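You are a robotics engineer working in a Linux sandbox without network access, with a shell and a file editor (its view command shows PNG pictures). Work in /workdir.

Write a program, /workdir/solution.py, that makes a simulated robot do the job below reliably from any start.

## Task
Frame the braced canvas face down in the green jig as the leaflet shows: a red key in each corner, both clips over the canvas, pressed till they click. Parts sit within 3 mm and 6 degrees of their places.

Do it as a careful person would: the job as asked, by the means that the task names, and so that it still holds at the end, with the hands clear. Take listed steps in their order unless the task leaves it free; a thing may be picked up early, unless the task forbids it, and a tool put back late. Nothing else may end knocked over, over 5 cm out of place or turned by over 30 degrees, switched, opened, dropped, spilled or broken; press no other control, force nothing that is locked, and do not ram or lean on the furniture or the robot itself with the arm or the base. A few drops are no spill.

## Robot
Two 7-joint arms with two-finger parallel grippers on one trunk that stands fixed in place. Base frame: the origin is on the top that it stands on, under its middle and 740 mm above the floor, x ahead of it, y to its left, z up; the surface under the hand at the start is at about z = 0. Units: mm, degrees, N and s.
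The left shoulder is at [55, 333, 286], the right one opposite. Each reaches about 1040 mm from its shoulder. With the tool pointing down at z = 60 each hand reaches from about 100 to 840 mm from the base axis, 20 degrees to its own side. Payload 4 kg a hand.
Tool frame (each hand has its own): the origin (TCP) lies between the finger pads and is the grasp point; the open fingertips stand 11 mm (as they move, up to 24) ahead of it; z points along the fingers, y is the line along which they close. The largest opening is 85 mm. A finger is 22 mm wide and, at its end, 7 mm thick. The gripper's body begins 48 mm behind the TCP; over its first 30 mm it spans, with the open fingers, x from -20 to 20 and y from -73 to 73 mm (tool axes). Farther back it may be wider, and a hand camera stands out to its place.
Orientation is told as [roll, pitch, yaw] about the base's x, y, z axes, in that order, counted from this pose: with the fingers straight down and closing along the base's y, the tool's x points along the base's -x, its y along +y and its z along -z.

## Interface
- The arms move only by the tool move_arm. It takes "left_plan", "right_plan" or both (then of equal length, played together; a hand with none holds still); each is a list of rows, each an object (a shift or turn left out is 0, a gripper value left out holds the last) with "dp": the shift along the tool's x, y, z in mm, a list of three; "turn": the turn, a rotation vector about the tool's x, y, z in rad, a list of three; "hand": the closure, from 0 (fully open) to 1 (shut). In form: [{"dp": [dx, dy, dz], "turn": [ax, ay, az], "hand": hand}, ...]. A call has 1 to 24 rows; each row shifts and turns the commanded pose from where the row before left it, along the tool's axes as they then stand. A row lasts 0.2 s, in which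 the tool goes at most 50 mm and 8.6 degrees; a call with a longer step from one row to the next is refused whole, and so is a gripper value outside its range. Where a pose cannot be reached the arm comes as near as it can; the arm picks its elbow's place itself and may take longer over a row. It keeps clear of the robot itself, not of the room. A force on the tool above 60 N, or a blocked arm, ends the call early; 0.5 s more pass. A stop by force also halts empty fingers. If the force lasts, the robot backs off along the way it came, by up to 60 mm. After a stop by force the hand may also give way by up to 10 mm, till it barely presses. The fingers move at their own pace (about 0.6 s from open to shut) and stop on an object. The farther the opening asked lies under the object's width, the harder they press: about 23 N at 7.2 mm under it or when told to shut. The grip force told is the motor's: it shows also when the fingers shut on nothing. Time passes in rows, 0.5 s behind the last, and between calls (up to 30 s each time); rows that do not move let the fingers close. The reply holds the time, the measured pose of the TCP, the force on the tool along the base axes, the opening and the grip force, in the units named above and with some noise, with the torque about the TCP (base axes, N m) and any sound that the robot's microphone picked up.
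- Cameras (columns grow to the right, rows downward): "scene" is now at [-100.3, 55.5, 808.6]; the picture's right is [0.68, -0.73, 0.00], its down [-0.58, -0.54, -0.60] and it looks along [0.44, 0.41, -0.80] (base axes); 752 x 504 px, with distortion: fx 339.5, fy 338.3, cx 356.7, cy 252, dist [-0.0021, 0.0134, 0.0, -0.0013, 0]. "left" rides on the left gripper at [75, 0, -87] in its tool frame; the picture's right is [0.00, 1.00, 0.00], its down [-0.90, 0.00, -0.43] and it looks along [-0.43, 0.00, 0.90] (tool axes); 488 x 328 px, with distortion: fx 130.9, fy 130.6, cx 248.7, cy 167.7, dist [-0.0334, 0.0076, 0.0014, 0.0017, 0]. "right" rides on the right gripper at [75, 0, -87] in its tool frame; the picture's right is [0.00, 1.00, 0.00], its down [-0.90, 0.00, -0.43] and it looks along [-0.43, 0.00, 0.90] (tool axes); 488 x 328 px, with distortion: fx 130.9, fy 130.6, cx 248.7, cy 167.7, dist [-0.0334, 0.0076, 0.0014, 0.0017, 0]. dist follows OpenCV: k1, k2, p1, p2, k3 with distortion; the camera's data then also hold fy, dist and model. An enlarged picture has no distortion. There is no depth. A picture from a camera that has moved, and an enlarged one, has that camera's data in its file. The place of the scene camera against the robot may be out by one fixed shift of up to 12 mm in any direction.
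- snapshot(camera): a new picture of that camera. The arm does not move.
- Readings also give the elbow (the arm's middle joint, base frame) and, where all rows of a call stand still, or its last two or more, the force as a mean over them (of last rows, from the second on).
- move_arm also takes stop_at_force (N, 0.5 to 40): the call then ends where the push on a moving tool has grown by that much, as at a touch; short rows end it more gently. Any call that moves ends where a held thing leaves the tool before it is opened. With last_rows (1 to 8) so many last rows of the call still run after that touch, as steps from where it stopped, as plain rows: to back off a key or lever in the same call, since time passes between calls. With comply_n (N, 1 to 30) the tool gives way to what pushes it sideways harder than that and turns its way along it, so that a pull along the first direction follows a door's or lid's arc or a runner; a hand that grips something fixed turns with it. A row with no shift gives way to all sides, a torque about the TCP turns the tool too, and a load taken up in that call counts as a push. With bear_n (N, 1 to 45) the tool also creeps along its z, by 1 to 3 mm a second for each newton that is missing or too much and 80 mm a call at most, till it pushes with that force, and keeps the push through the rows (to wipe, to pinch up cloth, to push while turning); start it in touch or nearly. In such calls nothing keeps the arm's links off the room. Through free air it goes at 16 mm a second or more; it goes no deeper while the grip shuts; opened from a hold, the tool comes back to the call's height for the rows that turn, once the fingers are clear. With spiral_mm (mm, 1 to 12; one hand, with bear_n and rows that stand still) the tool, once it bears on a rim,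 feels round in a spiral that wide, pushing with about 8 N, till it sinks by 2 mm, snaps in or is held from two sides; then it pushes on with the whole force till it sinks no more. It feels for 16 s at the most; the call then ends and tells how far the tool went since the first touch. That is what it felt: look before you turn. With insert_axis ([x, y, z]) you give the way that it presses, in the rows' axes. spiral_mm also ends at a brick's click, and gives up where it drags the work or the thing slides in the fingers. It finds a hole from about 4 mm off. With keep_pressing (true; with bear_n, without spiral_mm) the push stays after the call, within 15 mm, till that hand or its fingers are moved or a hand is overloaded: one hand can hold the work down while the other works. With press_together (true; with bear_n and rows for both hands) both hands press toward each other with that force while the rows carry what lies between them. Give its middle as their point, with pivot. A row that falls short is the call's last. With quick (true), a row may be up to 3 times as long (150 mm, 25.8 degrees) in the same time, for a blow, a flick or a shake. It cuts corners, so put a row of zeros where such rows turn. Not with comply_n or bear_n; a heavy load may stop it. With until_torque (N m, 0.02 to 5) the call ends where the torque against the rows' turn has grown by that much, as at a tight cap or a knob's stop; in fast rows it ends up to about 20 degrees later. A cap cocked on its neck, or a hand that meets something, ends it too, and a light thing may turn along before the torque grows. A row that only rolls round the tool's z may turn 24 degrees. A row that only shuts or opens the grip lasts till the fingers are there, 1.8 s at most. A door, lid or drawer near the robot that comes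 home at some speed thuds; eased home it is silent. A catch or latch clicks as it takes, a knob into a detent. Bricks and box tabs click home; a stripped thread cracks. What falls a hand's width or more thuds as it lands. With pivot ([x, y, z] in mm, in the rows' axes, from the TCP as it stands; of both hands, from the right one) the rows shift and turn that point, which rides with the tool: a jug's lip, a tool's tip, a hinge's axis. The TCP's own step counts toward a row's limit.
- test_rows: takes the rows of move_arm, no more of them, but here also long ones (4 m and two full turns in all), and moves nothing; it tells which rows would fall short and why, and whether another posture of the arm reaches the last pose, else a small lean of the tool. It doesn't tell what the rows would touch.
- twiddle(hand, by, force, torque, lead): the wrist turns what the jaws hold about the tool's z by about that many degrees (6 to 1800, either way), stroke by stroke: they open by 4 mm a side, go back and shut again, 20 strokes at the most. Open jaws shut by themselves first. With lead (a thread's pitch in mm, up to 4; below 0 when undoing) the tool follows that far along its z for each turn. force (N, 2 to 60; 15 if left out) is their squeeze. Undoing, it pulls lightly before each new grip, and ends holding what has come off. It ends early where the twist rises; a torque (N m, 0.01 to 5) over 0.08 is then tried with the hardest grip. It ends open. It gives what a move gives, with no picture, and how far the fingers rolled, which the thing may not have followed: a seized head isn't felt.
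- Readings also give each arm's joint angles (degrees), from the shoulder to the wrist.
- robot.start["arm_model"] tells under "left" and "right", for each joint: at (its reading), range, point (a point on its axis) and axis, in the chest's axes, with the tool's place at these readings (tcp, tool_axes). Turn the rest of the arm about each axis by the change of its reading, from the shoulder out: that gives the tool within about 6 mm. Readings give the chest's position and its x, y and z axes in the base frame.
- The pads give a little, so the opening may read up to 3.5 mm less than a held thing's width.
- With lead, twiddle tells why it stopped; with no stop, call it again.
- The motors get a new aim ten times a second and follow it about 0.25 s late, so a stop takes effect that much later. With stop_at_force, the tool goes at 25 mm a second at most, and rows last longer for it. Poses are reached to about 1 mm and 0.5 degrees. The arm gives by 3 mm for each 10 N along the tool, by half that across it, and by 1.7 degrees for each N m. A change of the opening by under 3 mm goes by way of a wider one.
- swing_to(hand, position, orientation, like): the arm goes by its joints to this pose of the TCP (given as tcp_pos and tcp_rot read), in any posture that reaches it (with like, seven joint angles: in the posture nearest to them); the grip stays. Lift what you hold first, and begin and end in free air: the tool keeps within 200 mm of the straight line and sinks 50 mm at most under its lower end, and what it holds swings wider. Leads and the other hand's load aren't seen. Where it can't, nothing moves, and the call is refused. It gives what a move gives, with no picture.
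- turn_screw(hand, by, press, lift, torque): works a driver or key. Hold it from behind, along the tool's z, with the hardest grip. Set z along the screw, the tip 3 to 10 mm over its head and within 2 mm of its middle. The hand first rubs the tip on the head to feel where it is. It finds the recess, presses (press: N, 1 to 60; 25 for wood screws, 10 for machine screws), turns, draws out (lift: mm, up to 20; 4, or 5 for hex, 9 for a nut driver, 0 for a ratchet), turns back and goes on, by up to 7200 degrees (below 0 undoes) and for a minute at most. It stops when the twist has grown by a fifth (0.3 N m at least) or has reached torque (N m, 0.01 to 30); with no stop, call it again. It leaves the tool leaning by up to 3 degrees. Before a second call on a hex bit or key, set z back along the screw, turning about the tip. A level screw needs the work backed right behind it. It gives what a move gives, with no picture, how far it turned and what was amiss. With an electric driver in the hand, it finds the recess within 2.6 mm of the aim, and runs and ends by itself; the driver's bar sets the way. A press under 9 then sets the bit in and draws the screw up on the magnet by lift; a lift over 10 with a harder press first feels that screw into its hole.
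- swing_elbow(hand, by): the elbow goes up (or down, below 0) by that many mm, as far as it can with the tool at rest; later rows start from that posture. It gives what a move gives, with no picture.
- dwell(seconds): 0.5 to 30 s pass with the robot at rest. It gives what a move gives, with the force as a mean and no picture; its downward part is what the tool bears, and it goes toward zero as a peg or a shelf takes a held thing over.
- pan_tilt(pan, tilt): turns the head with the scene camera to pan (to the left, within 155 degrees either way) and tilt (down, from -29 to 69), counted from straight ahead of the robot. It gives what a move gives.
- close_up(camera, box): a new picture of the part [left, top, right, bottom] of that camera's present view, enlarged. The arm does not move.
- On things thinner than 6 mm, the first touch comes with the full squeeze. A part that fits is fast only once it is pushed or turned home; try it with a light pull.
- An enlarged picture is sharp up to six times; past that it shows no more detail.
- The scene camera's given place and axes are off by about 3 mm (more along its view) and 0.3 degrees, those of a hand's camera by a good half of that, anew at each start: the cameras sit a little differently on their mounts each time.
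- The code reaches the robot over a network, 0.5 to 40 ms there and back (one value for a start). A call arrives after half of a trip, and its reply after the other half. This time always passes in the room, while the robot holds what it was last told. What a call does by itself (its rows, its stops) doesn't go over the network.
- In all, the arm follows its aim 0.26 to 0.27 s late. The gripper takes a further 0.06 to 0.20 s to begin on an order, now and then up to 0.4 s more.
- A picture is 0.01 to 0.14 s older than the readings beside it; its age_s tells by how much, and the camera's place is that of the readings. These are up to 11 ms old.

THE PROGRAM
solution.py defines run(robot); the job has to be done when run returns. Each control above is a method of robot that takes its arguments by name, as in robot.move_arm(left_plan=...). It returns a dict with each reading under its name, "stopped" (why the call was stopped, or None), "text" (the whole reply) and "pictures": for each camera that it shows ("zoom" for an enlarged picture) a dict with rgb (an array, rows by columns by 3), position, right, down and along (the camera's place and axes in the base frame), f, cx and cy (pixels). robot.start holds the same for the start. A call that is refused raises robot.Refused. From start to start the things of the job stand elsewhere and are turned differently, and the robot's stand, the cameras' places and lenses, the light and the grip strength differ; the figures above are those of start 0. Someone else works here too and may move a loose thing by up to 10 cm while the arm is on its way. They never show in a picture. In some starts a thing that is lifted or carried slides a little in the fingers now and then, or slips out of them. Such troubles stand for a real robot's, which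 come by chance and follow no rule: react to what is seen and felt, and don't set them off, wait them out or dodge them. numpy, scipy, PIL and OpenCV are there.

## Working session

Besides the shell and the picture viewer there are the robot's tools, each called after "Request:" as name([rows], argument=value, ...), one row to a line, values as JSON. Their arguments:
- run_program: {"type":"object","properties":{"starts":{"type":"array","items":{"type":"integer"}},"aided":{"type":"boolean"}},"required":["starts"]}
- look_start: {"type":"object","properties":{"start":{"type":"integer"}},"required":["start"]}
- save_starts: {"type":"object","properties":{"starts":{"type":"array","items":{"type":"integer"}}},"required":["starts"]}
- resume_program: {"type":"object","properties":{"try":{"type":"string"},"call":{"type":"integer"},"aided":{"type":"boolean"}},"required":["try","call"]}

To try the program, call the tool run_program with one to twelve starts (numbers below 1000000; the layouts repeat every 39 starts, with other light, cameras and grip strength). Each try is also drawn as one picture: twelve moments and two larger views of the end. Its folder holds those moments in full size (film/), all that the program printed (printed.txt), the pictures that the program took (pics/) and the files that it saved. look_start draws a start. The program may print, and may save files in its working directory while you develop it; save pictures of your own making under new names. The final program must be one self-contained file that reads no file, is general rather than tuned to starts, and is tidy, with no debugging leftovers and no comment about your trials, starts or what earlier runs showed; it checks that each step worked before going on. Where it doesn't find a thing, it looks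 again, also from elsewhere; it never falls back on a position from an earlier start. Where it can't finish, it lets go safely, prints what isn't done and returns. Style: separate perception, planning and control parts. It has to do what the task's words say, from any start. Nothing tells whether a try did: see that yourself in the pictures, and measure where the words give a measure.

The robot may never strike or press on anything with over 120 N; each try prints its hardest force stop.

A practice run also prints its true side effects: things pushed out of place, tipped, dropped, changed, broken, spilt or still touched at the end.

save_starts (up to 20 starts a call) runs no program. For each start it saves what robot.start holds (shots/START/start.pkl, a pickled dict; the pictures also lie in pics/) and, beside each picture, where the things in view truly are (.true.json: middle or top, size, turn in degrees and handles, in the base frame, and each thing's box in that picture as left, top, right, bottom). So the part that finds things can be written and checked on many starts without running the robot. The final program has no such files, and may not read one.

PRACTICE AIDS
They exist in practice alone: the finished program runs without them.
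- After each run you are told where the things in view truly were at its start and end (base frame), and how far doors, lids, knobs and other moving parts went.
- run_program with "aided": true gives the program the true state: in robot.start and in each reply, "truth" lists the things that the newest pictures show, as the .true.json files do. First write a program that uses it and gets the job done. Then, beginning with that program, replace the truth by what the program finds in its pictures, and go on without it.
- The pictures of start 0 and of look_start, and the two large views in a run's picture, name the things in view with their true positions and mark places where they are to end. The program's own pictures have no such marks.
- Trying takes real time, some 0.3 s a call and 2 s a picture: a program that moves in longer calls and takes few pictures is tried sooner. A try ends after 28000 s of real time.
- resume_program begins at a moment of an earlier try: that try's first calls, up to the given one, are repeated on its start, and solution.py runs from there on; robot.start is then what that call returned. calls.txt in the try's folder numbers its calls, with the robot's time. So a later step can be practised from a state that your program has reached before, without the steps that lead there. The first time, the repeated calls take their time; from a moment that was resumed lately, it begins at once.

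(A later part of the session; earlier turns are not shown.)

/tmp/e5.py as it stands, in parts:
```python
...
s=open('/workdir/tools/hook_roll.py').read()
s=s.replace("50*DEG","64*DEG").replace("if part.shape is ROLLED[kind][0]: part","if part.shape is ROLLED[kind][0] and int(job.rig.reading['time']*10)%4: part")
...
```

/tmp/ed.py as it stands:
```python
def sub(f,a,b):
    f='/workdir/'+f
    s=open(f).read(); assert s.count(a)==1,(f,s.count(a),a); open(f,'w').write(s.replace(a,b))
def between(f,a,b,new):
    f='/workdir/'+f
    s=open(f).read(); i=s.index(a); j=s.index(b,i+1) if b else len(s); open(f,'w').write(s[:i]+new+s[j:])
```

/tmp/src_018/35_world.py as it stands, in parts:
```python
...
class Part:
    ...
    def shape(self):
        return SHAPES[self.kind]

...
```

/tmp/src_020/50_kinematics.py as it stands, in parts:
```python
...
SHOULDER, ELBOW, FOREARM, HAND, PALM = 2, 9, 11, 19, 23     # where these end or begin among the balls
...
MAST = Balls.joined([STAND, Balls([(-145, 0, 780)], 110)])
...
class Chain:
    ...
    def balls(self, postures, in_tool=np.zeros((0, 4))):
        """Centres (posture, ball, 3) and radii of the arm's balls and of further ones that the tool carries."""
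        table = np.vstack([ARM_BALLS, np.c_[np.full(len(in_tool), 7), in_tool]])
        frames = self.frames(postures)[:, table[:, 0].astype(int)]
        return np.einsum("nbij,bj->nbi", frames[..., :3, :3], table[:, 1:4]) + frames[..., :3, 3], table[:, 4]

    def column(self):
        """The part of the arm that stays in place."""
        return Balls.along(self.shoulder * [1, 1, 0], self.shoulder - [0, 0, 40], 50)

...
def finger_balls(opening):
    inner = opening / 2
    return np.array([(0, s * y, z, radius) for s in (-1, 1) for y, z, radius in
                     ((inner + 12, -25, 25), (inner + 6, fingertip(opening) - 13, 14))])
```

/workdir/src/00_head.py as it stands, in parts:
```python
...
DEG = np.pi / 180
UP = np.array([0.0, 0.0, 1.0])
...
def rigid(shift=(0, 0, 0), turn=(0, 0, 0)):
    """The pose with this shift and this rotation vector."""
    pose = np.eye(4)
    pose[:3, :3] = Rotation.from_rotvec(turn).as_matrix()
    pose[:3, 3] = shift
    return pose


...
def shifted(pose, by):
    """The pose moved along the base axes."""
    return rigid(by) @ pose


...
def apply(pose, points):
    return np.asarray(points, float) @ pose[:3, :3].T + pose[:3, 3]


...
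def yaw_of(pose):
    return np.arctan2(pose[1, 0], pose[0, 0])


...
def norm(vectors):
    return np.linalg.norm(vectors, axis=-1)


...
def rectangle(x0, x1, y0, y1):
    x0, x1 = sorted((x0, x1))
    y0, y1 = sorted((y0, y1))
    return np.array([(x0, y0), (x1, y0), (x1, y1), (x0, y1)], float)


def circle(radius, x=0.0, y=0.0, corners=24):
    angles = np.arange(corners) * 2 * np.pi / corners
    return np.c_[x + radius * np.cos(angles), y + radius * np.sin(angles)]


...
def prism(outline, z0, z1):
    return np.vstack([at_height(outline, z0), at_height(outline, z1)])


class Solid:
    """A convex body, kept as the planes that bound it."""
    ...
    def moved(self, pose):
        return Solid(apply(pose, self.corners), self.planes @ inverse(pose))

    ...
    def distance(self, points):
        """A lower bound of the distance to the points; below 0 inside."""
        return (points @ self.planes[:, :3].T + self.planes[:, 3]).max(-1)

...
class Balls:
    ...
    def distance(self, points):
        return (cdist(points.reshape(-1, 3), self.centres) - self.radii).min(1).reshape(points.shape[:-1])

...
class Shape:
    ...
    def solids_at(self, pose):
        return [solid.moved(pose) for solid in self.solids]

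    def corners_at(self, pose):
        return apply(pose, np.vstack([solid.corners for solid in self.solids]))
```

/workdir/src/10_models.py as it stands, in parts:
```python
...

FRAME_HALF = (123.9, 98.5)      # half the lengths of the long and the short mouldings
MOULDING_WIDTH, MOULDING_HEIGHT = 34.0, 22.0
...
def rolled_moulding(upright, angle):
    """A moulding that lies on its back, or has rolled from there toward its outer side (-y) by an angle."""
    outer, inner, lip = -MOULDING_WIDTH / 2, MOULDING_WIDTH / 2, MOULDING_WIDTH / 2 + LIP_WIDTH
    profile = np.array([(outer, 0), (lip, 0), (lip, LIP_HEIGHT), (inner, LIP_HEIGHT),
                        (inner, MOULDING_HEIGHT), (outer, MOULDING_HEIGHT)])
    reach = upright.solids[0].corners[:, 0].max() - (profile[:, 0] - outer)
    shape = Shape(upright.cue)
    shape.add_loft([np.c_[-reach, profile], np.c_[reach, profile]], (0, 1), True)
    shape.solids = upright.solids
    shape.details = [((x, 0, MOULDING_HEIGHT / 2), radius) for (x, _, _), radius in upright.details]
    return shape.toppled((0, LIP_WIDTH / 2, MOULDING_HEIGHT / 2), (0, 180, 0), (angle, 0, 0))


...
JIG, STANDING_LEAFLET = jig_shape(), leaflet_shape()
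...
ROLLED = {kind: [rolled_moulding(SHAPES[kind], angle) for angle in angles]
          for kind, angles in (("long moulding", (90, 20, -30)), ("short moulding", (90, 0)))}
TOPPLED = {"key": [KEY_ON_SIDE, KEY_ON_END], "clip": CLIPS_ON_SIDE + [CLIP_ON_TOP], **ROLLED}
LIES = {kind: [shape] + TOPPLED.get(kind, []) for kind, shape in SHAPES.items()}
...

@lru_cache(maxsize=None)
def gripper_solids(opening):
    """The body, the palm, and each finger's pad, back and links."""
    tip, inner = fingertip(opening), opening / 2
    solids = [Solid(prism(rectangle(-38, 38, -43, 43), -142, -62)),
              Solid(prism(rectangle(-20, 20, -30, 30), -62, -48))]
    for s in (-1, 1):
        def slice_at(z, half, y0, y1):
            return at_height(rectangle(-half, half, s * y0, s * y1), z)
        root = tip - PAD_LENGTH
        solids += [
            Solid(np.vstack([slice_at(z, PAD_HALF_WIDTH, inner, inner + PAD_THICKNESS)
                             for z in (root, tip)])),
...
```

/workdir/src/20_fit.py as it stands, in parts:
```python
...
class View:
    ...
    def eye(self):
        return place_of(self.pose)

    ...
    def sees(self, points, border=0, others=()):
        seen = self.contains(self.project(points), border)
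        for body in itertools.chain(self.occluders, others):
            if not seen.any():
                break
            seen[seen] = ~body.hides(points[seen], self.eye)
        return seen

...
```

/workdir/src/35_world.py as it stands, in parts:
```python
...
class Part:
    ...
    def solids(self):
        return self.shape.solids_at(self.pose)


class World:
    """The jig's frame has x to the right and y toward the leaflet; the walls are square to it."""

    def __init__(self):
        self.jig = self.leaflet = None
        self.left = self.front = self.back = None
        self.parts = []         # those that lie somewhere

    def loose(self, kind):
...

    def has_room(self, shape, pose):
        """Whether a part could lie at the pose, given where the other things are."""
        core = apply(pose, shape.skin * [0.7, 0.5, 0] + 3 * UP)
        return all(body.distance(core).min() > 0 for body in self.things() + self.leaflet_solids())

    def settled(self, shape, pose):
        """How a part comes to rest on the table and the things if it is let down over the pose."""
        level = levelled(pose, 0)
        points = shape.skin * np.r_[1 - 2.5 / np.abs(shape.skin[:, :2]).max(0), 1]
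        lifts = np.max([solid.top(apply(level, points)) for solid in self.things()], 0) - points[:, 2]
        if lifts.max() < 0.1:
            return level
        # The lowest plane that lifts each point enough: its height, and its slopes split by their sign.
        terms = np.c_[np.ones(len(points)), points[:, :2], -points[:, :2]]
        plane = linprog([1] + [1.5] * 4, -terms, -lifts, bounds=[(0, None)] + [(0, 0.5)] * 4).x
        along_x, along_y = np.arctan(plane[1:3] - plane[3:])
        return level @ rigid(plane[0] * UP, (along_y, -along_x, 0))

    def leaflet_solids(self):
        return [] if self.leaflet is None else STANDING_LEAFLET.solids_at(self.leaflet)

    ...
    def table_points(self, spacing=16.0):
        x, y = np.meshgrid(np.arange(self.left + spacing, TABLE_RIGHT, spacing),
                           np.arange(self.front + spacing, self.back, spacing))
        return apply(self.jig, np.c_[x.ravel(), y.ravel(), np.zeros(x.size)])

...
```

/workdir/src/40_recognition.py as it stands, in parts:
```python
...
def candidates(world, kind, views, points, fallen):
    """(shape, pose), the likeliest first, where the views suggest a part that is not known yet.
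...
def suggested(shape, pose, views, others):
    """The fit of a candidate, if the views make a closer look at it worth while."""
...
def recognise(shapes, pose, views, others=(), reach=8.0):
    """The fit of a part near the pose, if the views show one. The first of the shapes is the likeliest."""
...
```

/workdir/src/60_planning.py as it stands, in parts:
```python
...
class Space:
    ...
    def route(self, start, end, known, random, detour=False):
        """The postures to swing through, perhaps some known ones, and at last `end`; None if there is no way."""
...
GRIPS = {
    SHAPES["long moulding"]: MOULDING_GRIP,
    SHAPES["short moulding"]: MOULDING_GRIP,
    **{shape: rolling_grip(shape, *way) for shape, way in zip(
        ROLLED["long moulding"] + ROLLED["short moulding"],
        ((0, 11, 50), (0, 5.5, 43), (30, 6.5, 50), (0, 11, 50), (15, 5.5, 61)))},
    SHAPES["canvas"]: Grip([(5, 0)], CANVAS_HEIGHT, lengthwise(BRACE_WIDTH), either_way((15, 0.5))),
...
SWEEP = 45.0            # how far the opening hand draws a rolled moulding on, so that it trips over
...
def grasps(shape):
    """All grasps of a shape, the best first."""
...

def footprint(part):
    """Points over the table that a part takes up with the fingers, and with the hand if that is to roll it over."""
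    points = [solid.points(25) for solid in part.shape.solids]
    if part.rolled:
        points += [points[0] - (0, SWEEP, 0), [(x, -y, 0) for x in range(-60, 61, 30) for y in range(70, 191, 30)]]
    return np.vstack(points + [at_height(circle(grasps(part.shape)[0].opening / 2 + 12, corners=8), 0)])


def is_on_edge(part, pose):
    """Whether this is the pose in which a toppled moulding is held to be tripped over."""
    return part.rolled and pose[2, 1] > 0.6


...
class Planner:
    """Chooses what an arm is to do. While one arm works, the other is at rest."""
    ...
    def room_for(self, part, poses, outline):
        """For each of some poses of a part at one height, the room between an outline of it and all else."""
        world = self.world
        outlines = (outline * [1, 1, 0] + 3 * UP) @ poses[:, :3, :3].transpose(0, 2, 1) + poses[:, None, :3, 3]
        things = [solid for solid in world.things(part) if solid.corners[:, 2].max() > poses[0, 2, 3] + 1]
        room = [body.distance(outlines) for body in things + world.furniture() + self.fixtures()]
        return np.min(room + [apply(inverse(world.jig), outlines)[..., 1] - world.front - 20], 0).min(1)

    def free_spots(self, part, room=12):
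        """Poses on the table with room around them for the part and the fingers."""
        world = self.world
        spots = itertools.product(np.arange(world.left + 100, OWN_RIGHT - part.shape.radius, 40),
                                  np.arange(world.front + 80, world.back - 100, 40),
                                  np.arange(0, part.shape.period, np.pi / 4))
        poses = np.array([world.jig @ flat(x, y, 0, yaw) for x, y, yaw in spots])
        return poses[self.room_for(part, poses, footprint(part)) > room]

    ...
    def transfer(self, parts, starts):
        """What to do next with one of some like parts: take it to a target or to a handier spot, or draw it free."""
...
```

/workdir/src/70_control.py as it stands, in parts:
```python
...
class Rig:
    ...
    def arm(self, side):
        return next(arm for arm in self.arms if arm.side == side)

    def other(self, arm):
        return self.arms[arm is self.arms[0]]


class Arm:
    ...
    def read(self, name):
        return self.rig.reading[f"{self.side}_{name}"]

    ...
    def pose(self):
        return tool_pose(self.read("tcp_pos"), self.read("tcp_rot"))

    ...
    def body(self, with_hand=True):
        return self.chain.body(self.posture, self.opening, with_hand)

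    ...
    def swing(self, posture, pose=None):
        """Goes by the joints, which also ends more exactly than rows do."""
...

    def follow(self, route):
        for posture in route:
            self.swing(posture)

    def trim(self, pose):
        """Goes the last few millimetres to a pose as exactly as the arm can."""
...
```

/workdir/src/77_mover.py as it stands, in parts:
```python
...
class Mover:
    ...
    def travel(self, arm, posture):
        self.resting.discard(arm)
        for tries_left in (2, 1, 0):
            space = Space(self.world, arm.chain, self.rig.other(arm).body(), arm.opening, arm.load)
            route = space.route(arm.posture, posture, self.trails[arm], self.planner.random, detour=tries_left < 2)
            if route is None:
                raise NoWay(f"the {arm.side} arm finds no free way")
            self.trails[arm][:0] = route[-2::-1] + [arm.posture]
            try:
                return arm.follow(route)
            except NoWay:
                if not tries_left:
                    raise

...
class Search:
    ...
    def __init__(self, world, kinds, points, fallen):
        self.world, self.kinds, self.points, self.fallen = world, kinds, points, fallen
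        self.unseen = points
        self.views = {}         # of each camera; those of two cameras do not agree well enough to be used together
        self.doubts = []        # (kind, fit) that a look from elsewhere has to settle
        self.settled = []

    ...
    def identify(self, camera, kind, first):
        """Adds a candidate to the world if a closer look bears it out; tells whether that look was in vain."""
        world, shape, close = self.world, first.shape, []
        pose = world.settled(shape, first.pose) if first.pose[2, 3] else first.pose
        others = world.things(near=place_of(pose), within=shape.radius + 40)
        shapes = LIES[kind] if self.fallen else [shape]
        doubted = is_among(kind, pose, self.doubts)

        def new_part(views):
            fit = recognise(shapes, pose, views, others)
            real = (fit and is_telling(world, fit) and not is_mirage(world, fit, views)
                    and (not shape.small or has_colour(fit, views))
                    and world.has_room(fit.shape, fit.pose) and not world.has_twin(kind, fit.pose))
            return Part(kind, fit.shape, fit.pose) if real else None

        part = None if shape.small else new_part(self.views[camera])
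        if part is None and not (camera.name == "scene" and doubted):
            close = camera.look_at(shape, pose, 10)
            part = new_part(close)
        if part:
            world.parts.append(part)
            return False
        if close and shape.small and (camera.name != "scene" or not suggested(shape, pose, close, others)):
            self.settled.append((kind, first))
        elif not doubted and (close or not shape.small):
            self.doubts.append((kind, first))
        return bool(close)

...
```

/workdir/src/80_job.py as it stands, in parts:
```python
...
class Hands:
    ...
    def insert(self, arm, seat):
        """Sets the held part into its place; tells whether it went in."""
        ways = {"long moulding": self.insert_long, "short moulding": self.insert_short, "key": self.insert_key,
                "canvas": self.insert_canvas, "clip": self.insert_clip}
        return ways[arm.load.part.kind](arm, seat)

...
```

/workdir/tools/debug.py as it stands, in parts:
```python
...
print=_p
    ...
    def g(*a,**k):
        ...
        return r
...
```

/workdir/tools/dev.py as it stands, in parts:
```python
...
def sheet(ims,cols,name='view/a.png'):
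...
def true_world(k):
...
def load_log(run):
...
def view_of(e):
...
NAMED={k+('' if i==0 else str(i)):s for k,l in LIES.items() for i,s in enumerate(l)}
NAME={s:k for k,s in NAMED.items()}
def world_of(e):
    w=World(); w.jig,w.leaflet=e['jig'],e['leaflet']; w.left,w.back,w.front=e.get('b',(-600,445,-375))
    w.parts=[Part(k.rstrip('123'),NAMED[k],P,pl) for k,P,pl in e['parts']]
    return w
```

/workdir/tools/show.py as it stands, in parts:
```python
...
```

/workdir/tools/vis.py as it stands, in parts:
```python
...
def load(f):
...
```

```bash
cd /workdir && grep -A1 -h "REFUSED" runs/025_start1{20,24,28,36}/trace.txt | grep from | cut -c1-420 | head -24
```

```text
[ 120| 55]   from [array([-24.2,  -7.9,   0.2,  61.7,   0.6, 100.3,  -0.3]), array([ 35.8,  -7.9,  -3.1,  61.9,  -0.9, 100. ,   0.9])] {'hand': array('left', dtype='<U4'), 'position': array([159.1, 424.1,  91.4]), 'orientation': array([64. , -0. , 89.7]), 'like': array([-24.6,  54.9, -14.9, 116.9,  20.3,  76.5,  80.9])}
[ 122| 56]   from [array([-15.9,   8.2,  -4.8,  67.7,   0.6, 104.4,  20.6]), array([ 35.8,  -7.9,  -3.1,  61.9,  -0.9, 100. ,   0.8])] {'hand': array('left', dtype='<U4'), 'position': array([159.1, 424.1,  91.4]), 'orientation': array([64. , -0. , 89.7]), 'like': array([-24.6,  54.9, -14.9, 116.9,  20.3,  76.5,  80.9])}
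[ 123| 57]   from [array([-17.7,   7.9,  -4.6,  73.7,   0.4,  98.3,  28.5]), array([ 35.8,  -8. ,  -3.1,  61.9,  -0.9, 100. ,   0.9])] {'hand': array('left', dtype='<U4'), 'position': array([159.1, 424.1,  91.4]), 'orientation': array([64. , -0. , 89.7]), 'like': array([-24.6,  54.9, -14.9, 116.9,  20.3,  76.5,  80.9])}
[ 217|101]   from [array([-21.9,  -8.2,   2.2,  62.2,   0.6,  99.9,  -0.4]), array([37. , -8.1, -2.3, 62.1, -0.5, 99.9,  0.7])] {'hand': array('left', dtype='<U4'), 'position': array([159.1, 424.1,  91.4]), 'orientation': array([64. , -0. , 89.7]), 'like': array([-24.6,  54.9, -14.9, 116.9,  20.3,  76.5,  80.9])}
[ 219|102]   from [array([-16.2,  10.6,  -0.4,  72.8,  -0.2,  96.6,  24. ]), array([37. , -8. , -2.3, 62.1, -0.5, 99.9,  0.6])] {'hand': array('left', dtype='<U4'), 'position': array([159.1, 424.1,  91.4]), 'orientation': array([64. , -0. , 89.7]), 'like': array([-24.6,  54.9, -14.9, 116.9,  20.3,  76.5,  80.9])}
[ 221|103]   from [array([-18.1,  12.3,  -1.2,  78.7,   0.3,  88.9,  35.2]), array([37. , -8. , -2.3, 62.1, -0.5, 99.9,  0.6])] {'hand': array('left', dtype='<U4'), 'position': array([159.1, 424.1,  91.4]), 'orientation': array([64. , -0. , 89.7]), 'like': array([-24.6,  54.9, -14.9, 116.9,  20.3,  76.5,  80.9])}
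[ 185| 83]   from [array([ -9.9,  -8. ,   0.1,  62. ,   0. , 100. ,   0.1]), array([ 62.2,  43.8,   8.4,  39.7,   1.5,  84.8, 106.3])] {'hand': array('right', dtype='<U5'), 'position': array([489.7, 328. ,  91.4]), 'orientation': array([-64. ,  -0. ,  89.9]), 'like': array([ 82. ,  75.7,  15. ,  46.4,  58.5,  60.4, 158.2])}
[ 187| 84]   from [array([ -9.9,  -8. ,   0.2,  62. ,   0. , 100. ,   0.1]), array([ 60. ,  53.6,   2.6,  24.1,  -2.2, 102.1, 118.5])] {'hand': array('right', dtype='<U5'), 'position': array([489.7, 328. ,  91.4]), 'orientation': array([-64. ,  -0. ,  89.9]), 'like': array([ 82. ,  75.7,  15. ,  46.4,  58.5,  60.4, 158.2])}
[ 188| 85]   from [array([ -9.9,  -8. ,   0.1,  62. ,   0. , 100. ,   0.1]), array([ 59.3,  56.4,   2.2,  20.4,  -1.8, 103.4, 122.2])] {'hand': array('right', dtype='<U5'), 'position': array([489.7, 328. ,  91.4]), 'orientation': array([-64. ,  -0. ,  89.9]), 'like': array([ 82. ,  75.7,  15. ,  46.4,  58.5,  60.4, 158.2])}
[ 190| 96]   from [array([ -9.9,  -8. ,   0.1,  62. ,   0. , 100. ,   0.1]), array([ 59.3,  56.4,   2.2,  20.5,  -1.9, 103.3, 122.2])] {'hand': array('right', dtype='<U5'), 'position': array([ 313. , -115.8,  609. ]), 'orientation': array([   0.,   26., -140.]), 'like': array([ 40.,  -8.,   0.,  62.,   0., 100.,   0.])}
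[ 208|106]   from [array([ -9.9,  -8. ,   0.2,  62. ,   0. , 100. ,   0.1]), array([-36.3, -12.7,  16.5, 133.9,   4.3,  58.5,  50.4])] {'hand': array('right', dtype='<U5'), 'position': array([450.9, -15.3, 199.4]), 'orientation': array([  0. ,   0. , 160.6]), 'like': array([ 35.3,  31.5,  -5.4,  84.3,   3.1,  64.3, -60.6])}
[ 274|126]   from [array([-8.4, -8.2,  1. , 62.1,  0.5, 99.9, -0.4]), array([ 38.3,  -8. ,  -1.5,  61.9,   0. , 100.1,   0.2])] {'hand': array('right', dtype='<U5'), 'position': array([489.7, 328. ,  91.4]), 'orientation': array([-64. ,  -0. ,  89.9]), 'like': array([ 82. ,  75.7,  15. ,  46.4,  58.5,  60.4, 158.2])}
[ 280|127]   from [array([-8.4, -8.1,  1. , 62.1,  0.5, 99.8, -0.4]), array([ 51.9,  43.3, -12.2,  35.3,   8.5, 101.8,  86.3])] {'hand': array('right', dtype='<U5'), 'position': array([489.7, 328. ,  91.4]), 'orientation': array([-64. ,  -0. ,  89.9]), 'like': array([ 82. ,  75.7,  15. ,  46.4,  58.5,  60.4, 158.2])}
[ 281|128]   from [array([-8.4, -8.1,  1. , 62.1,  0.5, 99.8, -0.4]), array([ 53.2,  46.3, -10.4,  35.6,   7.6,  98.5,  96.3])] {'hand': array('right', dtype='<U5'), 'position': array([489.7, 328. ,  91.4]), 'orientation': array([-64. ,  -0. ,  89.9]), 'like': array([ 82. ,  75.7,  15. ,  46.4,  58.5,  60.4, 158.2])}
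[  97| 42]   from [array([32. ,  5.7, 12.3, 83.6, -1.1, 90.6, 22.5]), array([ 42.9,  -8.1,   2.1,  62.1,   0.6, 100. ,  -0.8])] {'hand': array('left', dtype='<U4'), 'position': array([539.5, 340.1,  91.4]), 'orientation': array([ 64. ,  -0. , -45.1]), 'like': array([ 65.5,  62.8,  45.5, 127.7, 102.8,  25.1,  79.7])}
[  98| 43]   from [array([28.1,  7.7, 14. , 84.5, -1.9, 88.1, 32. ]), array([42.9, -8.1,  2.1, 62.1,  0.6, 99.9, -0.8])] {'hand': array('left', dtype='<U4'), 'position': array([539.5, 340.1,  91.4]), 'orientation': array([ 64. ,  -0. , -45.1]), 'like': array([ 65.5,  62.8,  45.5, 127.7, 102.8,  25.1,  79.7])}
[ 100| 44]   from [array([27.1,  9. , 11. , 88.8, -1.5, 82.2, 50.8]), array([ 42.9,  -8.1,   2.1,  62.1,   0.6, 100. ,  -0.8])] {'hand': array('left', dtype='<U4'), 'position': array([539.5, 340.1,  91.4]), 'orientation': array([ 64. ,  -0. , -45.1]), 'like': array([ 65.5,  62.8,  45.5, 127.7, 102.8,  25.1,  79.7])}
[ 191| 87]   from [array([ 4.7, 24.5, -5.3, 65.6,  2. , 90.1, 84.6]), array([38.4, -8.1, -1.3, 62.1, -0.2, 99.9,  0.2])] {'hand': array('left', dtype='<U4'), 'position': array([539.5, 340.1,  91.4]), 'orientation': array([ 64. ,  -0. , -45.1]), 'like': array([ 44.4,  53.3,  15.1, 127. , 100.7,  52. ,  88.2])}
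[ 192| 88]   from [array([ 3.2, 24.2, -6. , 67.5,  2.3, 88.4, 89. ]), array([38.4, -8.1, -1.3, 62.2, -0.2, 99.9,  0.2])] {'hand': array('left', dtype='<U4'), 'position': array([539.5, 340.1,  91.4]), 'orientation': array([ 64. ,  -0. , -45.1]), 'like': array([ 44.4,  53.3,  15.1, 127. , 100.7,  52. ,  88.2])}
[ 266|119]   from [array([-10.4,  -7.9,  -0.5,  61.7,   0. , 100.3,  -0.1]), array([71.8, 64.8, 17.6, 27.4,  7.1, 95.6, 74.7])] {'hand': array('right', dtype='<U5'), 'position': array([358.2,  92.1, 284.2]), 'orientation': array([ -58.2,    5.5, -145.1]), 'like': array([  7.8,  36. , -25.8,  94. , -49.1,  65.8,  34.8])}
[ 266|119]   from [array([-10.4,  -7.9,  -0.5,  61.7,   0. , 100.3,  -0.1]), array([71.8, 64.8, 17.6, 27.4,  7.1, 95.6, 74.7])] {'hand': array('right', dtype='<U5'), 'position': array([358.2,  92.1, 284.2]), 'orientation': array([ -58.2,    5.5, -145.1]), 'like': array([  7.8,  36. , -25.8,  94. , -49.1,  65.8,  34.8])}
[ 266|119]   from [array([-10.4,  -7.9,  -0.5,  61.7,   0. , 100.3,  -0.1]), array([71.8, 64.8, 17.6, 27.4,  7.1, 95.6, 74.7])] {'hand': array('right', dtype='<U5'), 'position': array([358.2,  92.1, 284.2]), 'orientation': array([ -58.2,    5.5, -145.1]), 'like': array([  7.8,  36. , -25.8,  94. , -49.1,  65.8,  34.8])}
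[ 277|129]   from [array([-10.4,  -7.9,  -0.5,  61.7,   0. , 100.3,  -0.1]), array([71.9, 64.8, 17.6, 27.4,  7.1, 95.5, 74.8])] {'hand': array('right', dtype='<U5'), 'position': array([ 313.2, -116. ,  609.2]), 'orientation': array([   0.,   26., -140.]), 'like': array([ 40.,  -8.,   0.,  62.,   0., 100.,   0.])}
```

```bash
cd /workdir && sed -n 50,56p runs/025_start120/calls.txt | cut -c1-400; cat src/50_kinematics.py
```

```text
50 105.2 s move_arm
51 107.7 s move_arm
52 109.0 s move_arm
53 111.0 s move_arm
54 116.5 s swing_to
55 120.0 s swing_to
56 121.8 s swing_to


# ======================================================================================
# Planning, part 1: the arms' kinematics and bodies
# ======================================================================================

TOOL_DOWN = np.diag([-1.0, 1.0, -1.0, 1.0])     # fingers straight down, closing along y
TURN_WEIGHT = 300.0                             # mm that count as much as one radian

# Balls that cover an arm: the joint whose frame carries it (7 is the tool), its place, its radius.
ARM_BALLS = np.array(
    [(1, 0, y, z, 50) for y, z in ((-40, 0), (40, 0), (-28, 70), (28, 70))] + [(1, 0, 0, 140, 56)]
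    + [(2, 0, 0, z, 52) for z in (0, 70)] + [(2, 0, y, 140, 48) for y in (-22, 22)]
    + [(3, 0, y, 0, 50) for y in (-32, 32)]
    + [(3, 0, 0, 70, 58), (3, 0, 0, 140, 46), (4, 0, 0, 0, 42), (4, 0, 0, 55, 46)]
    + [(5, 0, y, 0, 42) for y in (-22, 22)] + [(5, 0, 0, 55, 48), (6, 0, 0, 0, 42)]
    + [(7, 0, 0, -160, 46), (7, 55, 0, -155, 36), (7, 0, 0, -110, 46), (7, 72, 0, -100, 32)]
    + [(7, 0, y, -62, 36) for y in (-38, 0, 38)], float)
SHOULDER, ELBOW, FOREARM, HAND, PALM = 2, 9, 11, 19, 23     # where these end or begin among the balls
CAMERA_MOUNT = camera_pose({"position": (75, 0, -87), "right": (0, 1, 0),
                            "down": (-0.9024, 0, -0.431), "along": (-0.431, 0, 0.9024)})

# What carries the head: a drum, a plate and a pole; and all that with the head itself.
STAND = Balls.joined([Balls.along((0, 0, 10), (0, 0, 50), 54), Balls.along((18, 0, 95), (-110, 0, 95), 42),
                      Balls.along((0, 0, 100), (-130, 0, 660), 24)])
MAST = Balls.joined([STAND, Balls([(-145, 0, 780)], 110)])


def tool_pose(position, roll_pitch_yaw):
    """The pose that a reading of the robot tells."""
    return rigid(position, Rotation.from_euler("xyz", roll_pitch_yaw, degrees=True).as_rotvec()) @ TOOL_DOWN


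def roll_pitch_yaw(pose):
    return Rotation.from_matrix((pose @ TOOL_DOWN)[:3, :3]).as_euler("xyz", degrees=True).tolist()


def spins(axis, angles):
    """A stack of rotations about y (axis 1) or z (axis 2)."""
    i, j = (2, 0) if axis == 1 else (0, 1)
    turns = np.zeros((len(angles), 3, 3))
    turns[:, axis, axis] = 1
    turns[:, i, i] = turns[:, j, j] = np.cos(angles)
    turns[:, j, i] = np.sin(angles)
    turns[:, i, j] = -turns[:, j, i]
    return turns


class Chain:
    """One arm. With all joints at zero it stands upright, its axes along z and y in turn."""

    def __init__(self, model, chest):
        pose, points, axes = rigid(chest), [], []
        for axis, point, reading in zip(unit(np.array(model["axis"])), np.array(model["point"]), model["at"]):
            points.append(apply(pose, point))
            axes.append(pose[:3, :3] @ axis)
            pose = pose @ rigid(point, -reading * DEG * axis) @ rigid(-point)
        self.points = np.vstack(points + [apply(pose, model["tcp"])])
        self.signs = np.round(np.sum(axes, 1))
        self.tool_axes = np.round(pose[:3, :3] @ np.transpose(model["tool_axes"]))
        self.low, self.high = np.transpose(model["range"]) * DEG
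        self.shoulder = np.r_[self.points[0, :2], self.points[1, 2]]
        self.upper, self.fore, self.hand = np.diff(self.points[[1, 3, 5, 7], 2])

    def frames(self, postures):
        """The poses of the seven joints and of the tool, for each posture."""
        postures = np.atleast_2d(postures) * self.signs
        frames = np.tile(np.eye(4), (len(postures), 8, 1, 1))
        turn, place = np.eye(3), self.points[0]
        for j in range(7):
            turn = turn @ spins(2 - j % 2, postures[:, j])
            frames[:, j, :3, :3], frames[:, j, :3, 3] = turn, place
            place = place + turn @ (self.points[j + 1] - self.points[j])
        frames[:, 7, :3, :3], frames[:, 7, :3, 3] = turn @ self.tool_axes, place
        return frames

    def tools(self, postures):
        return self.frames(postures)[:, 7]

    def settle(self, postures, poses, rounds=4):
        """The nearest postures that give the tool poses, and how far each one misses."""
        for last in range(rounds, -1, -1):
            frames = self.frames(postures)
            tools = frames[:, 7]
            turn = Rotation.from_matrix(poses[..., :3, :3] @ tools[:, :3, :3].transpose(0, 2, 1))
            miss = np.c_[poses[..., :3, 3] - tools[:, :3, 3], TURN_WEIGHT * turn.as_rotvec()]
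            if not last:
                return postures, norm(miss)
            axes = np.stack([frames[:, j, :3, 2 - j % 2] * self.signs[j] for j in range(7)], 1)
            levers = tools[:, None, :3, 3] - frames[:, :7, :3, 3]
            rates = np.concatenate([np.cross(axes, levers), TURN_WEIGHT * axes], 2)
            gain = np.linalg.solve(rates.transpose(0, 2, 1) @ rates + 4 * np.eye(6), miss[..., None])
            postures = postures + (rates @ gain)[..., 0].clip(-0.4, 0.4)

    def within_range(self, postures, margin=2 * DEG):
        return np.all((postures > self.low + margin) & (postures < self.high - margin), -1)

    def postures(self, pose, rolls=np.arange(-75, 76, 15) * DEG):
        """Postures that give the tool pose, for several rolls of the upper arm."""
        wrist = place_of(pose) - self.hand * pose[:3, 2] - self.shoulder
        cosine = (wrist @ wrist - self.upper ** 2 - self.fore ** 2) / (2 * self.upper * self.fore)
        if not np.cos(self.high[3]) < cosine < 0.995:
            return np.zeros((0, 7))
        out = self.fore * np.sqrt(1 - cosine ** 2)
        rolls = rolls[np.abs(out * np.sin(rolls)) < 0.95 * norm(wrist[:2])]
        aside = out * np.sin(rolls)
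        ahead = np.sqrt(wrist[:2] @ wrist[:2] - aside ** 2)
        arm = [np.arctan2(wrist[1], wrist[0]) - np.arctan2(aside, ahead),
               np.arctan2(ahead, wrist[2]) - np.arctan2(out * np.cos(rolls), self.upper + self.fore * cosine),
               rolls, np.full(len(rolls), np.arccos(cosine))]
        forearm = spins(2, arm[0]) @ spins(1, arm[1]) @ spins(2, arm[2]) @ spins(1, arm[3])
        rest = forearm.transpose(0, 2, 1) @ pose[:3, :3] @ self.tool_axes.T
        guesses = np.column_stack(arm + [np.arctan2(rest[:, 1, 2], rest[:, 0, 2]), np.arccos(rest[:, 2, 2].clip(-1, 1)),
                                         np.arctan2(rest[:, 2, 1], -rest[:, 2, 0])])
        postures, miss = self.settle(guesses * self.signs, pose, 3)
        postures = wrap(postures)
        return postures[(miss < 1) & self.within_range(postures)]

    def balls(self, postures, in_tool=np.zeros((0, 4))):
        """Centres (posture, ball, 3) and radii of the arm's balls and of further ones that the tool carries."""
        table = np.vstack([ARM_BALLS, np.c_[np.full(len(in_tool), 7), in_tool]])
        frames = self.frames(postures)[:, table[:, 0].astype(int)]
        return np.einsum("nbij,bj->nbi", frames[..., :3, :3], table[:, 1:4]) + frames[..., :3, 3], table[:, 4]

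    def column(self):
        """The part of the arm that stays in place."""
        return Balls.along(self.shoulder * [1, 1, 0], self.shoulder - [0, 0, 40], 50)

    def body(self, posture, opening=FULL_OPENING, with_hand=True):
        centres, radii = self.balls(posture, finger_balls(opening))
        end = None if with_hand else HAND
        return Balls.joined([Balls(centres[0, :end], radii[:end]), self.column()])


def finger_balls(opening):
    inner = opening / 2
    return np.array([(0, s * y, z, radius) for s in (-1, 1) for y, z, radius in
                     ((inner + 12, -25, 25), (inner + 6, fingertip(opening) - 13, 14))])
```

```bash
cd /workdir && timeout 200 python3 tools/show.py 3 0.9 025_start132:73,80,81,109,110,132,137,138,139
```

```text
(no output)
```

View /workdir/view/a.png

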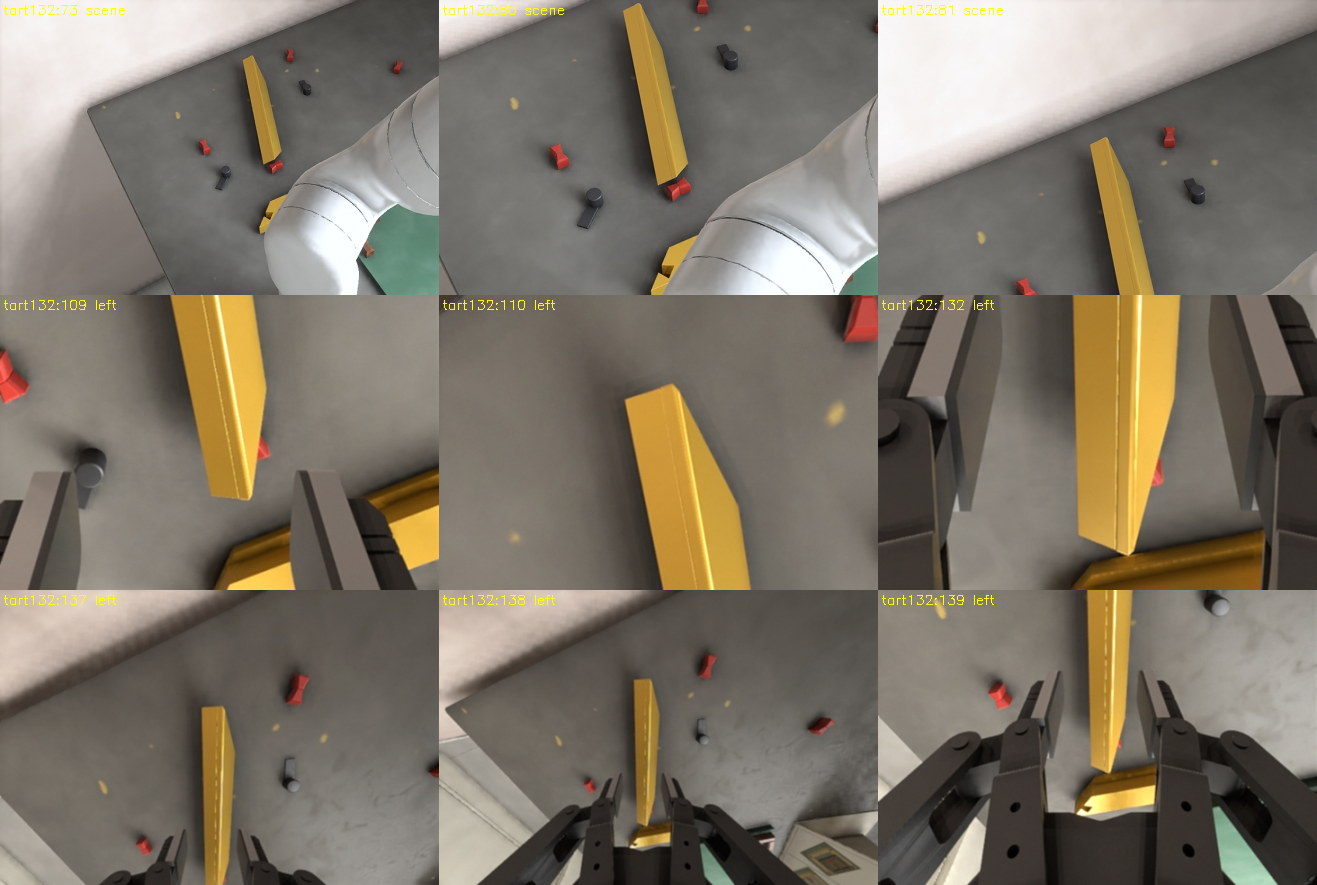

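```bash
cd /workdir && cat > /tmp/t48.py <<'EOF'
exec(open('/workdir/tools/dev.py').read())
import re as R, os
w,C,q=true_world(3)
seen=set()
for f in sorted(glob.glob('/workdir/runs/0[12]*/trace.txt')):
    for line in open(f):
        if '  from [' not in line: continue
        nums=[np.array([float(x) for x in a.split(',')]) for a in R.findall(r'array\(\[(.*?)\]\)',line)]
        side='left' if "'left'" in line else 'right'; o='right' if side=='left' else 'left'
        if len(nums)<5: continue
        qs=dict(left=nums[0]*DEG,right=nums[1]*DEG); like=nums[4]*DEG
        key=(f,tuple(nums[2].round(-1)))
        if key in seen: continue
        seen.add(key)
        ch=C[side]; other=C[o].body(qs[o])
        def cl(p):
            c,r=ch.balls(p,finger_balls(40)); 
            a=(other.distance(c)-r)[:,SHOULDER:].min(); m=(MAST.distance(c)-r)[:,SHOULDER:].min(); col=(ch.column().distance(c)-r)[:,FOREARM:].min()
            ua=(norm(c[:,HAND:,None]-c[:,None,:ELBOW])-r[:ELBOW]).min(2)-r[HAND:]
            return '%4.0f%4.0f%4.0f%4.0f z%4.0f'%(a,m,col,ua.min(),(c[...,2]-r)[:,SHOULDER:].min())
        path=np.linspace(qs[side],like,30)
        print(f[14:26],side[0],'start',cl(path[:1]),'| goal',cl(path[-1:]),'| path',cl(path),nums[2].round(),nums[3].round())
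EOF
timeout 300 python3 /tmp/t48.py
```

```text
018_start50/ l start   72  78 215 111 z 300 | goal  339 217  31  29 z 186 | path   71  78  31  29 z 186 [-56. 374. 208.] [ -0. -20.  30.]
024_start84/ l start  358 173 390 238 z 305 | goal  376 272 135 159 z 101 | path  358 173 135 159 z 101 [288. 452. 124.] [ -0.  -0. 120.]
024_start85/ l start  241 256 385 238 z 303 | goal  173 244 213 231 z  49 | path  173 244 213 231 z  49 [539. 364.  91.] [ 64.  -0. -45.]
025_start120 l start  372 175 390 238 z 305 | goal  460 300  60 118 z  48 | path  365 175  60 118 z  48 [159. 424.  91.] [64. -0. 90.]
025_start124 r start   66 210 396 302 z 286 | goal   33  84 372 324 z  48 | path   33  84 372 302 z  48 [490. 328.  91.] [-64.  -0.  90.]
025_start124 r start   29 214 401 256 z 257 | goal  385 223 390 239 z 305 | path   29 199 390 239 z 257 [ 313. -116.  609.] [   0.   26. -140.]
025_start124 r start  455 154  70  62 z 199 | goal  289 244 356 295 z 176 | path  289 154  70  62 z 176 [451. -15. 199.] [  0.   0. 161.]
025_start128 l start  214 214 315 231 z 305 | goal   89 188 226 241 z  48 | path   80 188 226 231 z  48 [540. 340.  91.] [ 64.  -0. -45.]
025_start136 r start  106 151 392 287 z 150 | goal  271 263 342 289 z 243 | path  105 151 342 287 z 115 [358.  92. 284.] [ -58.    6. -145.]
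025_start136 r start  106 150 392 287 z 150 | goal  384 223 390 239 z 305 | path   43 150 390 239 z 150 [ 313. -116.  609.] [   0.   26. -140.]
```

```bash
cd /workdir && sed -n '/NOW long moulding (361/,/FOUND False/p' runs/025_start136/trace.txt | grep -v "  from" | cut -c1-170 | head -40; python3 -c "
import pickle;s=pickle.load(open('/workdir/shots/3/start.pkl','rb'));print(s['arm_model']['right']['range'],s['arm_model']['left']['range'])"
```

```text
[ 233|109] NOW long moulding (361.5 371.2 0.0|7.7)
[ 233|109]   route 3 0.1s
[ 252|114]   rec long moulding OK (361.5 371.4 -0.2|7.6) d (0.0 0.3 -0.2|-0.0) 0.88: alt 0.34 0.47 0.64 0.49 0.49 0.44 [60]
[ 258|117]   grip 33.8 F 44 err [-0.2 -0.   0.4]
[ 260|118]   route 5 4.0s
[ 266|119] REFUSED swing_to was refused: it found no way there; nothing moved
[ 266|119]   route 4 4.7s
[ 266|119] REFUSED swing_to was refused: it found no way there; nothing moved
[ 266|119]   route 4 3.0s
[ 266|119] REFUSED swing_to was refused: it found no way there; nothing moved
[ 266|119] Setback: swing_to was refused: it found no way there; nothing moved
[ 277|129] REFUSED swing_to was refused: it found no way there; nothing moved
[ 290|134] see [ 141.3 -488.6    0. ] 142 right 72
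[ 299|138] see [130.6 431.3   0. ] 86 left 74
[ 307|142] see [-61.2   3.4   0. ] 5 left 76
[ 307|143]   route None 6.5s
[ 307|143]   route 2 5.7s
[ 336|147] see [ 683. -230.    0.] 22 right 77
[ 336|148] see [719.1 106.    0. ] 22 None 78
[ 336|148] see [ 723.  -139.8    0. ] 11 None 78
[ 336|148] FOUND False 10 cpu 22
[[-175.0, 175.0], [-126.0, 126.0], [-175.0, 175.0], [2.0, 145.0], [-175.0, 175.0], [-117.0, 117.0], [-175.0, 175.0]] [[-175.0, 175.0], [-126.0, 126.0], [-175.0, 175.0], [2.0, 145.0], [-175.0, 175.0], [-117.0, 117.0], [-175.0, 175.0]]
```

```bash
cd /workdir && cat > /tmp/e.py <<'EOF'
exec(open('/tmp/ed.py').read())
# new lie
sub('src/10_models.py','''    """A moulding that lies on its back, or has rolled from there toward its outer side (-y) by an angle."""
''','''    """A moulding that has rolled from its back toward its outer side by an angle. It is set up again toward -y."""
''')
sub('src/10_models.py','''MOULDING_HEIGHT / 2), (0, 180, 0), (angle, 0, 0))''','''MOULDING_HEIGHT / 2), (0, 180, 0), (angle, 0, 0), (0, 0, 180 * (angle < -45)))''')
sub('src/10_models.py','''(("long moulding", (90, 20, -30)), ("short moulding", (90, 0)))}''','''(("long moulding", (90, 20, -30, -65.7)), ("short moulding", (90, 0, -65.7)))}''')
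sub('src/60_planning.py','''((0, 11, 50), (0, 5.5, 43), (30, 6.5, 50), (0, 11, 50), (15, 5.5, 61)))},''','''((0, 11, 50), (0, 5.5, 43), (30, 6.5, 50), (24.3, 11, 70), (0, 11, 50), (15, 5.5, 61), (24.3, 11, 70)))},''')
# footprint
between('src/60_planning.py','def footprint(part):','def is_on_edge','''@lru_cache(maxsize=None)
def footprint(shape):
    """Points over the table that a part takes up with the fingers, and with the hand if that is to roll it over."""
    corners = shape.corners_at(np.eye(4))
    bodies = [Solid(corners), Solid(prism(circle(grasps(shape)[0].opening / 2 + 12, corners=8), 0, 1))]
    if GRIPS[shape].roll:
        bodies += [Solid(np.vstack([corners, corners - (0, SWEEP + 15, 0)])), Solid(prism(rectangle(-60, 60, -190, 0), 0, 1))]
    points = np.vstack([body.points(6) for body in bodies]) * (1, 1, 0)
    return points[np.unique(np.round(points / 12), axis=0, return_index=True)[1]]


''')
sub('src/60_planning.py','footprint(part))','footprint(part.shape))')
# trails
sub('src/77_mover.py','''            self.trails[arm][:0] = route[-2::-1] + [arm.posture]
            try:
                return arm.follow(route)
''','''            try:
                for waypoint in route:
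                    self.trails[arm].insert(0, arm.posture)
                    arm.swing(waypoint)
                return
''')
sub('src/70_control.py','''    def follow(self, route):
        for posture in route:
            self.swing(posture)

''','')
# pushed small parts
between('src/35_world.py','    def has_room(','    def settled(','''    def crowded_out(self, shape, pose):
        """The known parts that cannot be where they were seen if a part lies at the pose."""
        return [part for part in self.parts if overlaps(shape, pose, part.solids())]

    def has_room(self, shape, pose):
        """Whether a part could lie at the pose. A large one may have pushed small loose ones aside."""
        return not overlaps(shape, pose, JIG.solids_at(self.jig) + self.leaflet_solids()) and all(
            part.shape.small and not shape.small and part.place is None for part in self.crowded_out(shape, pose))

''')
sub('src/35_world.py','''class World:''','''def overlaps(shape, pose, bodies):
    core = apply(pose, shape.skin * [0.7, 0.5, 0] + 3 * UP)
    return any(body.distance(core).min() <= 0 for body in bodies)


class World:''')
sub('src/77_mover.py','''        if part:
            world.parts.append(part)
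            return False
''','''        if part:
            pushed = world.crowded_out(part.shape, part.pose)
            world.parts = [other for other in world.parts if other not in pushed] + [part]
            self.kinds.update(other.kind for other in pushed)
            return False
''')
sub('src/77_mover.py','self.world, self.kinds, self.points, self.fallen = world, kinds, points, fallen','self.world, self.kinds, self.points, self.fallen = world, set(kinds), points, fallen')
EOF
python3 /tmp/e.py; cat > /tmp/t49.py <<'EOF'
exec(open('/workdir/tools/dev.py').read())
import matplotlib; matplotlib.use('Agg'); import matplotlib.pyplot as plt
fig,ax=plt.subplots(2,4,figsize=(14,7)); ax=ax.ravel()
for a,n in zip(ax,['long moulding1','long moulding4','short moulding','canvas','key','clip']):
    f=footprint(NAMED[n]); a.plot(f[:,0],f[:,1],'.'); a.set_aspect('equal'); a.set_title('%s %d'%(n,len(f)))
for a,k in ((ax[6],0),(ax[7],1)):
    sh=NAMED['long moulding4']; g=grasps(sh)[0]; P=np.eye(4)
    if k:
        P=rigid(turn=(70*DEG,0,0)); P=shifted(P,-sh.corners_at(P)[:,2].min()*UP)
    for s,c in [(s,'y') for s in sh.solids_at(P)]+[(s.moved(P@g.tool),'k') for s in gripper_solids(round(g.width))]:
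        q=s.corners[:,1:]; h=ConvexHull(q).vertices; a.fill(q[h,0],q[h,1],c,alpha=0.3)
    a.axhline(0); a.set_aspect('equal'); a.set_ylim(-10,110); a.set_xlim(-90,60)
plt.tight_layout(); plt.savefig('/workdir/view/a.png',dpi=80)
EOF
timeout 200 python3 /tmp/t49.py
```

```text
Traceback (most recent call last):
  File "/tmp/t49.py", line 2, in <module>
    import matplotlib; matplotlib.use('Agg'); import matplotlib.pyplot as plt
    ^^^^^^^^^^^^^^^^^
ModuleNotFoundError: No module named 'matplotlib'
```

```bash
cd /workdir && cat > /tmp/t49.py <<'EOF'
exec(open('/workdir/tools/dev.py').read())
ims=[]
for n in ['long moulding1','long moulding4','short moulding','canvas','key','clip']:
    f=footprint(NAMED[n]); im=np.full((330,330,3),255,np.uint8)
    for x,y,_ in f: cv2.circle(im,(int(165+x),int(100-y)),1,(0,0,0),-1)
    cv2.putText(im,'%s %d'%(n,len(f)),(3,14),0,0.45,(0,0,255),1); ims.append(im)
for k in (0,1):
    sh=NAMED['long moulding4']; g=grasps(sh)[0]; P=np.eye(4); im=np.full((330,330,3),255,np.uint8)
    if k:
        P=rigid(turn=(70*DEG,0,0)); P=shifted(P,-sh.corners_at(P)[:,2].min()*UP)
    for s,c in [(s,(0,150,220)) for s in sh.solids_at(P)]+[(s.moved(P@g.tool),(0,0,0)) for s in gripper_solids(round(g.width))]:
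        q=s.corners[:,1:]; h=ConvexHull(q).vertices; cv2.polylines(im,[np.c_[190+2.5*q[h,0],310-2.5*q[h,1]].astype(np.int32)],True,c,1)
    cv2.line(im,(0,310),(330,310),(255,0,0)); ims.append(im)
sheet(ims,4)
EOF
timeout 200 python3 /tmp/t49.py
```

```text
(no output)
```

View /workdir/view/a.png

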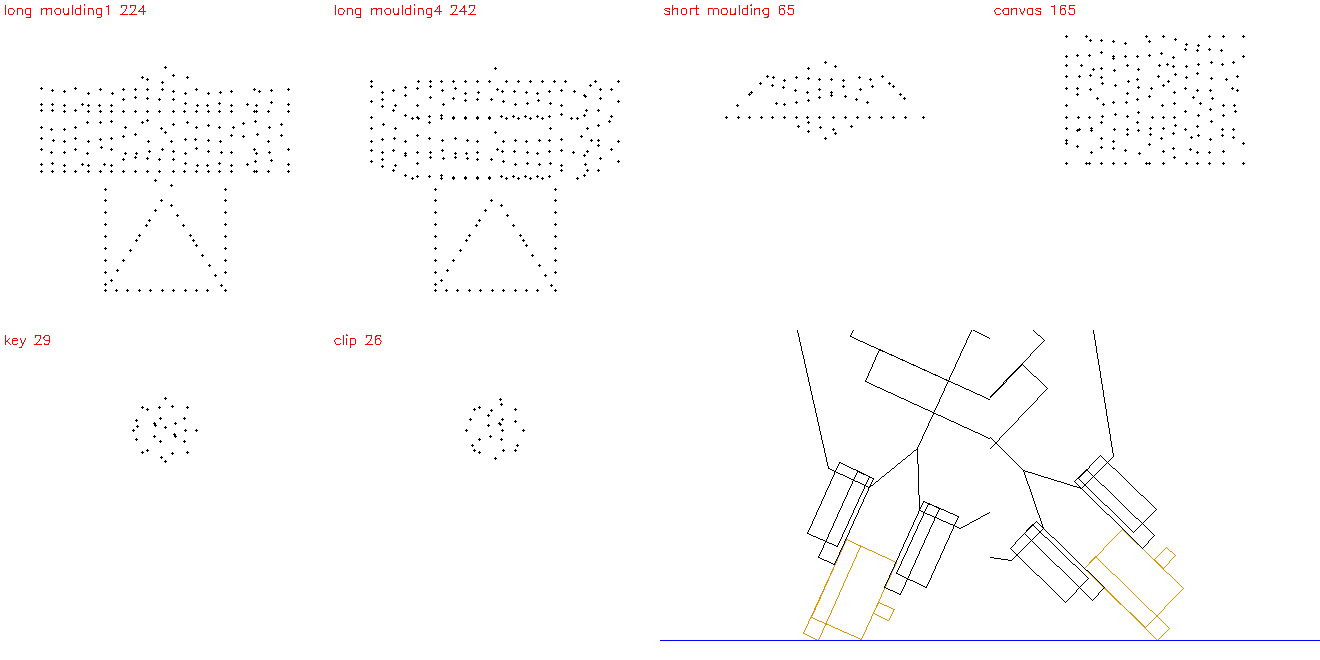

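```bash
cd /workdir && cat > /tmp/e.py <<'EOF'
exec(open('/tmp/ed.py').read())
sub('src/60_planning.py','''        return poses[self.room_for(part, poses, footprint(part.shape)) > room]
''','''        for stride in (9, 1):
            poses = poses[self.room_for(part, poses, footprint(part.shape)[::stride]) > room] if len(poses) else poses
        return poses
''')
sub('tools/dev.py',"k.rstrip('123')","k.rstrip('1234')")
EOF
python3 /tmp/e.py; cat > /tmp/t50.py <<'EOF'
exec(open('/workdir/tools/dev.py').read())
L=load_log('025_start132')['log']
w=world_of(L[73]); views=[view_of(L[73])]
pts=w.table_points(); pts=pts[views[0].sees(pts,4)]
t=time.time(); c=candidates(w,'long moulding',views,pts,True); print(len(c),time.time()-t)
for sh,P in c[:6]:
    f=suggested(sh,P,views,[]); print(NAME[sh],P[:3,3],round(yaw_of(P)/DEG),f and round(f.score,2))
sh,P=c[0]
for ix in ([80,81],[109,110],[132,133]):
    f=recognise(LIES['long moulding'],P,[view_of(L[i]) for i in ix],[],16); print(ix,f and (NAME[f.shape],f.pose[:3,3],round(yaw_of(f.pose)/DEG),round(f.score,2),np.array(f.detail_scores)))
_,C,q=true_world(15)
part=Part('long moulding',f.shape,f.pose); w.parts.append(part)
pl=Planner(w,C); t=time.time(); tr=pl.transfer([part],{a:(q[a],0) for a in C}); print(tr and (tr.side,tr.cost,tr.goal.pose[:3,3]),time.time()-t)
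EOF
timeout 400 python3 /tmp/t50.py
```

```text
30 23.82421851158142
long moulding3 [181.65 703.53   0.  ] -111 0.54
long moulding3 [181.65 703.53   3.85] -112 0.58
long moulding2 [187.68 694.54   0.  ] -110 None
long moulding2 [187.68 694.54   1.2 ] -110 0.58
long moulding [187.65 703.54   0.  ] -111 0.69
long moulding1 [187.56 733.54   0.  ] -111 0.54
[80, 81] ('long moulding4', array([191.22, 709.58,   0.  ]), 70, np.float64(0.91), array([0.79, 0.85]))
[109, 110] ('long moulding4', array([187.47, 710.41,   0.  ]), 71, np.float64(0.9), array([0.84, 0.87]))
[132, 133] ('long moulding4', array([187.78, 710.9 ,   0.  ]), 71, np.float64(0.91), array([0.88]))
('left', np.float64(1.638129859364788), array([637.5 , 756.84,  30.43])) 8.729812860488892
```

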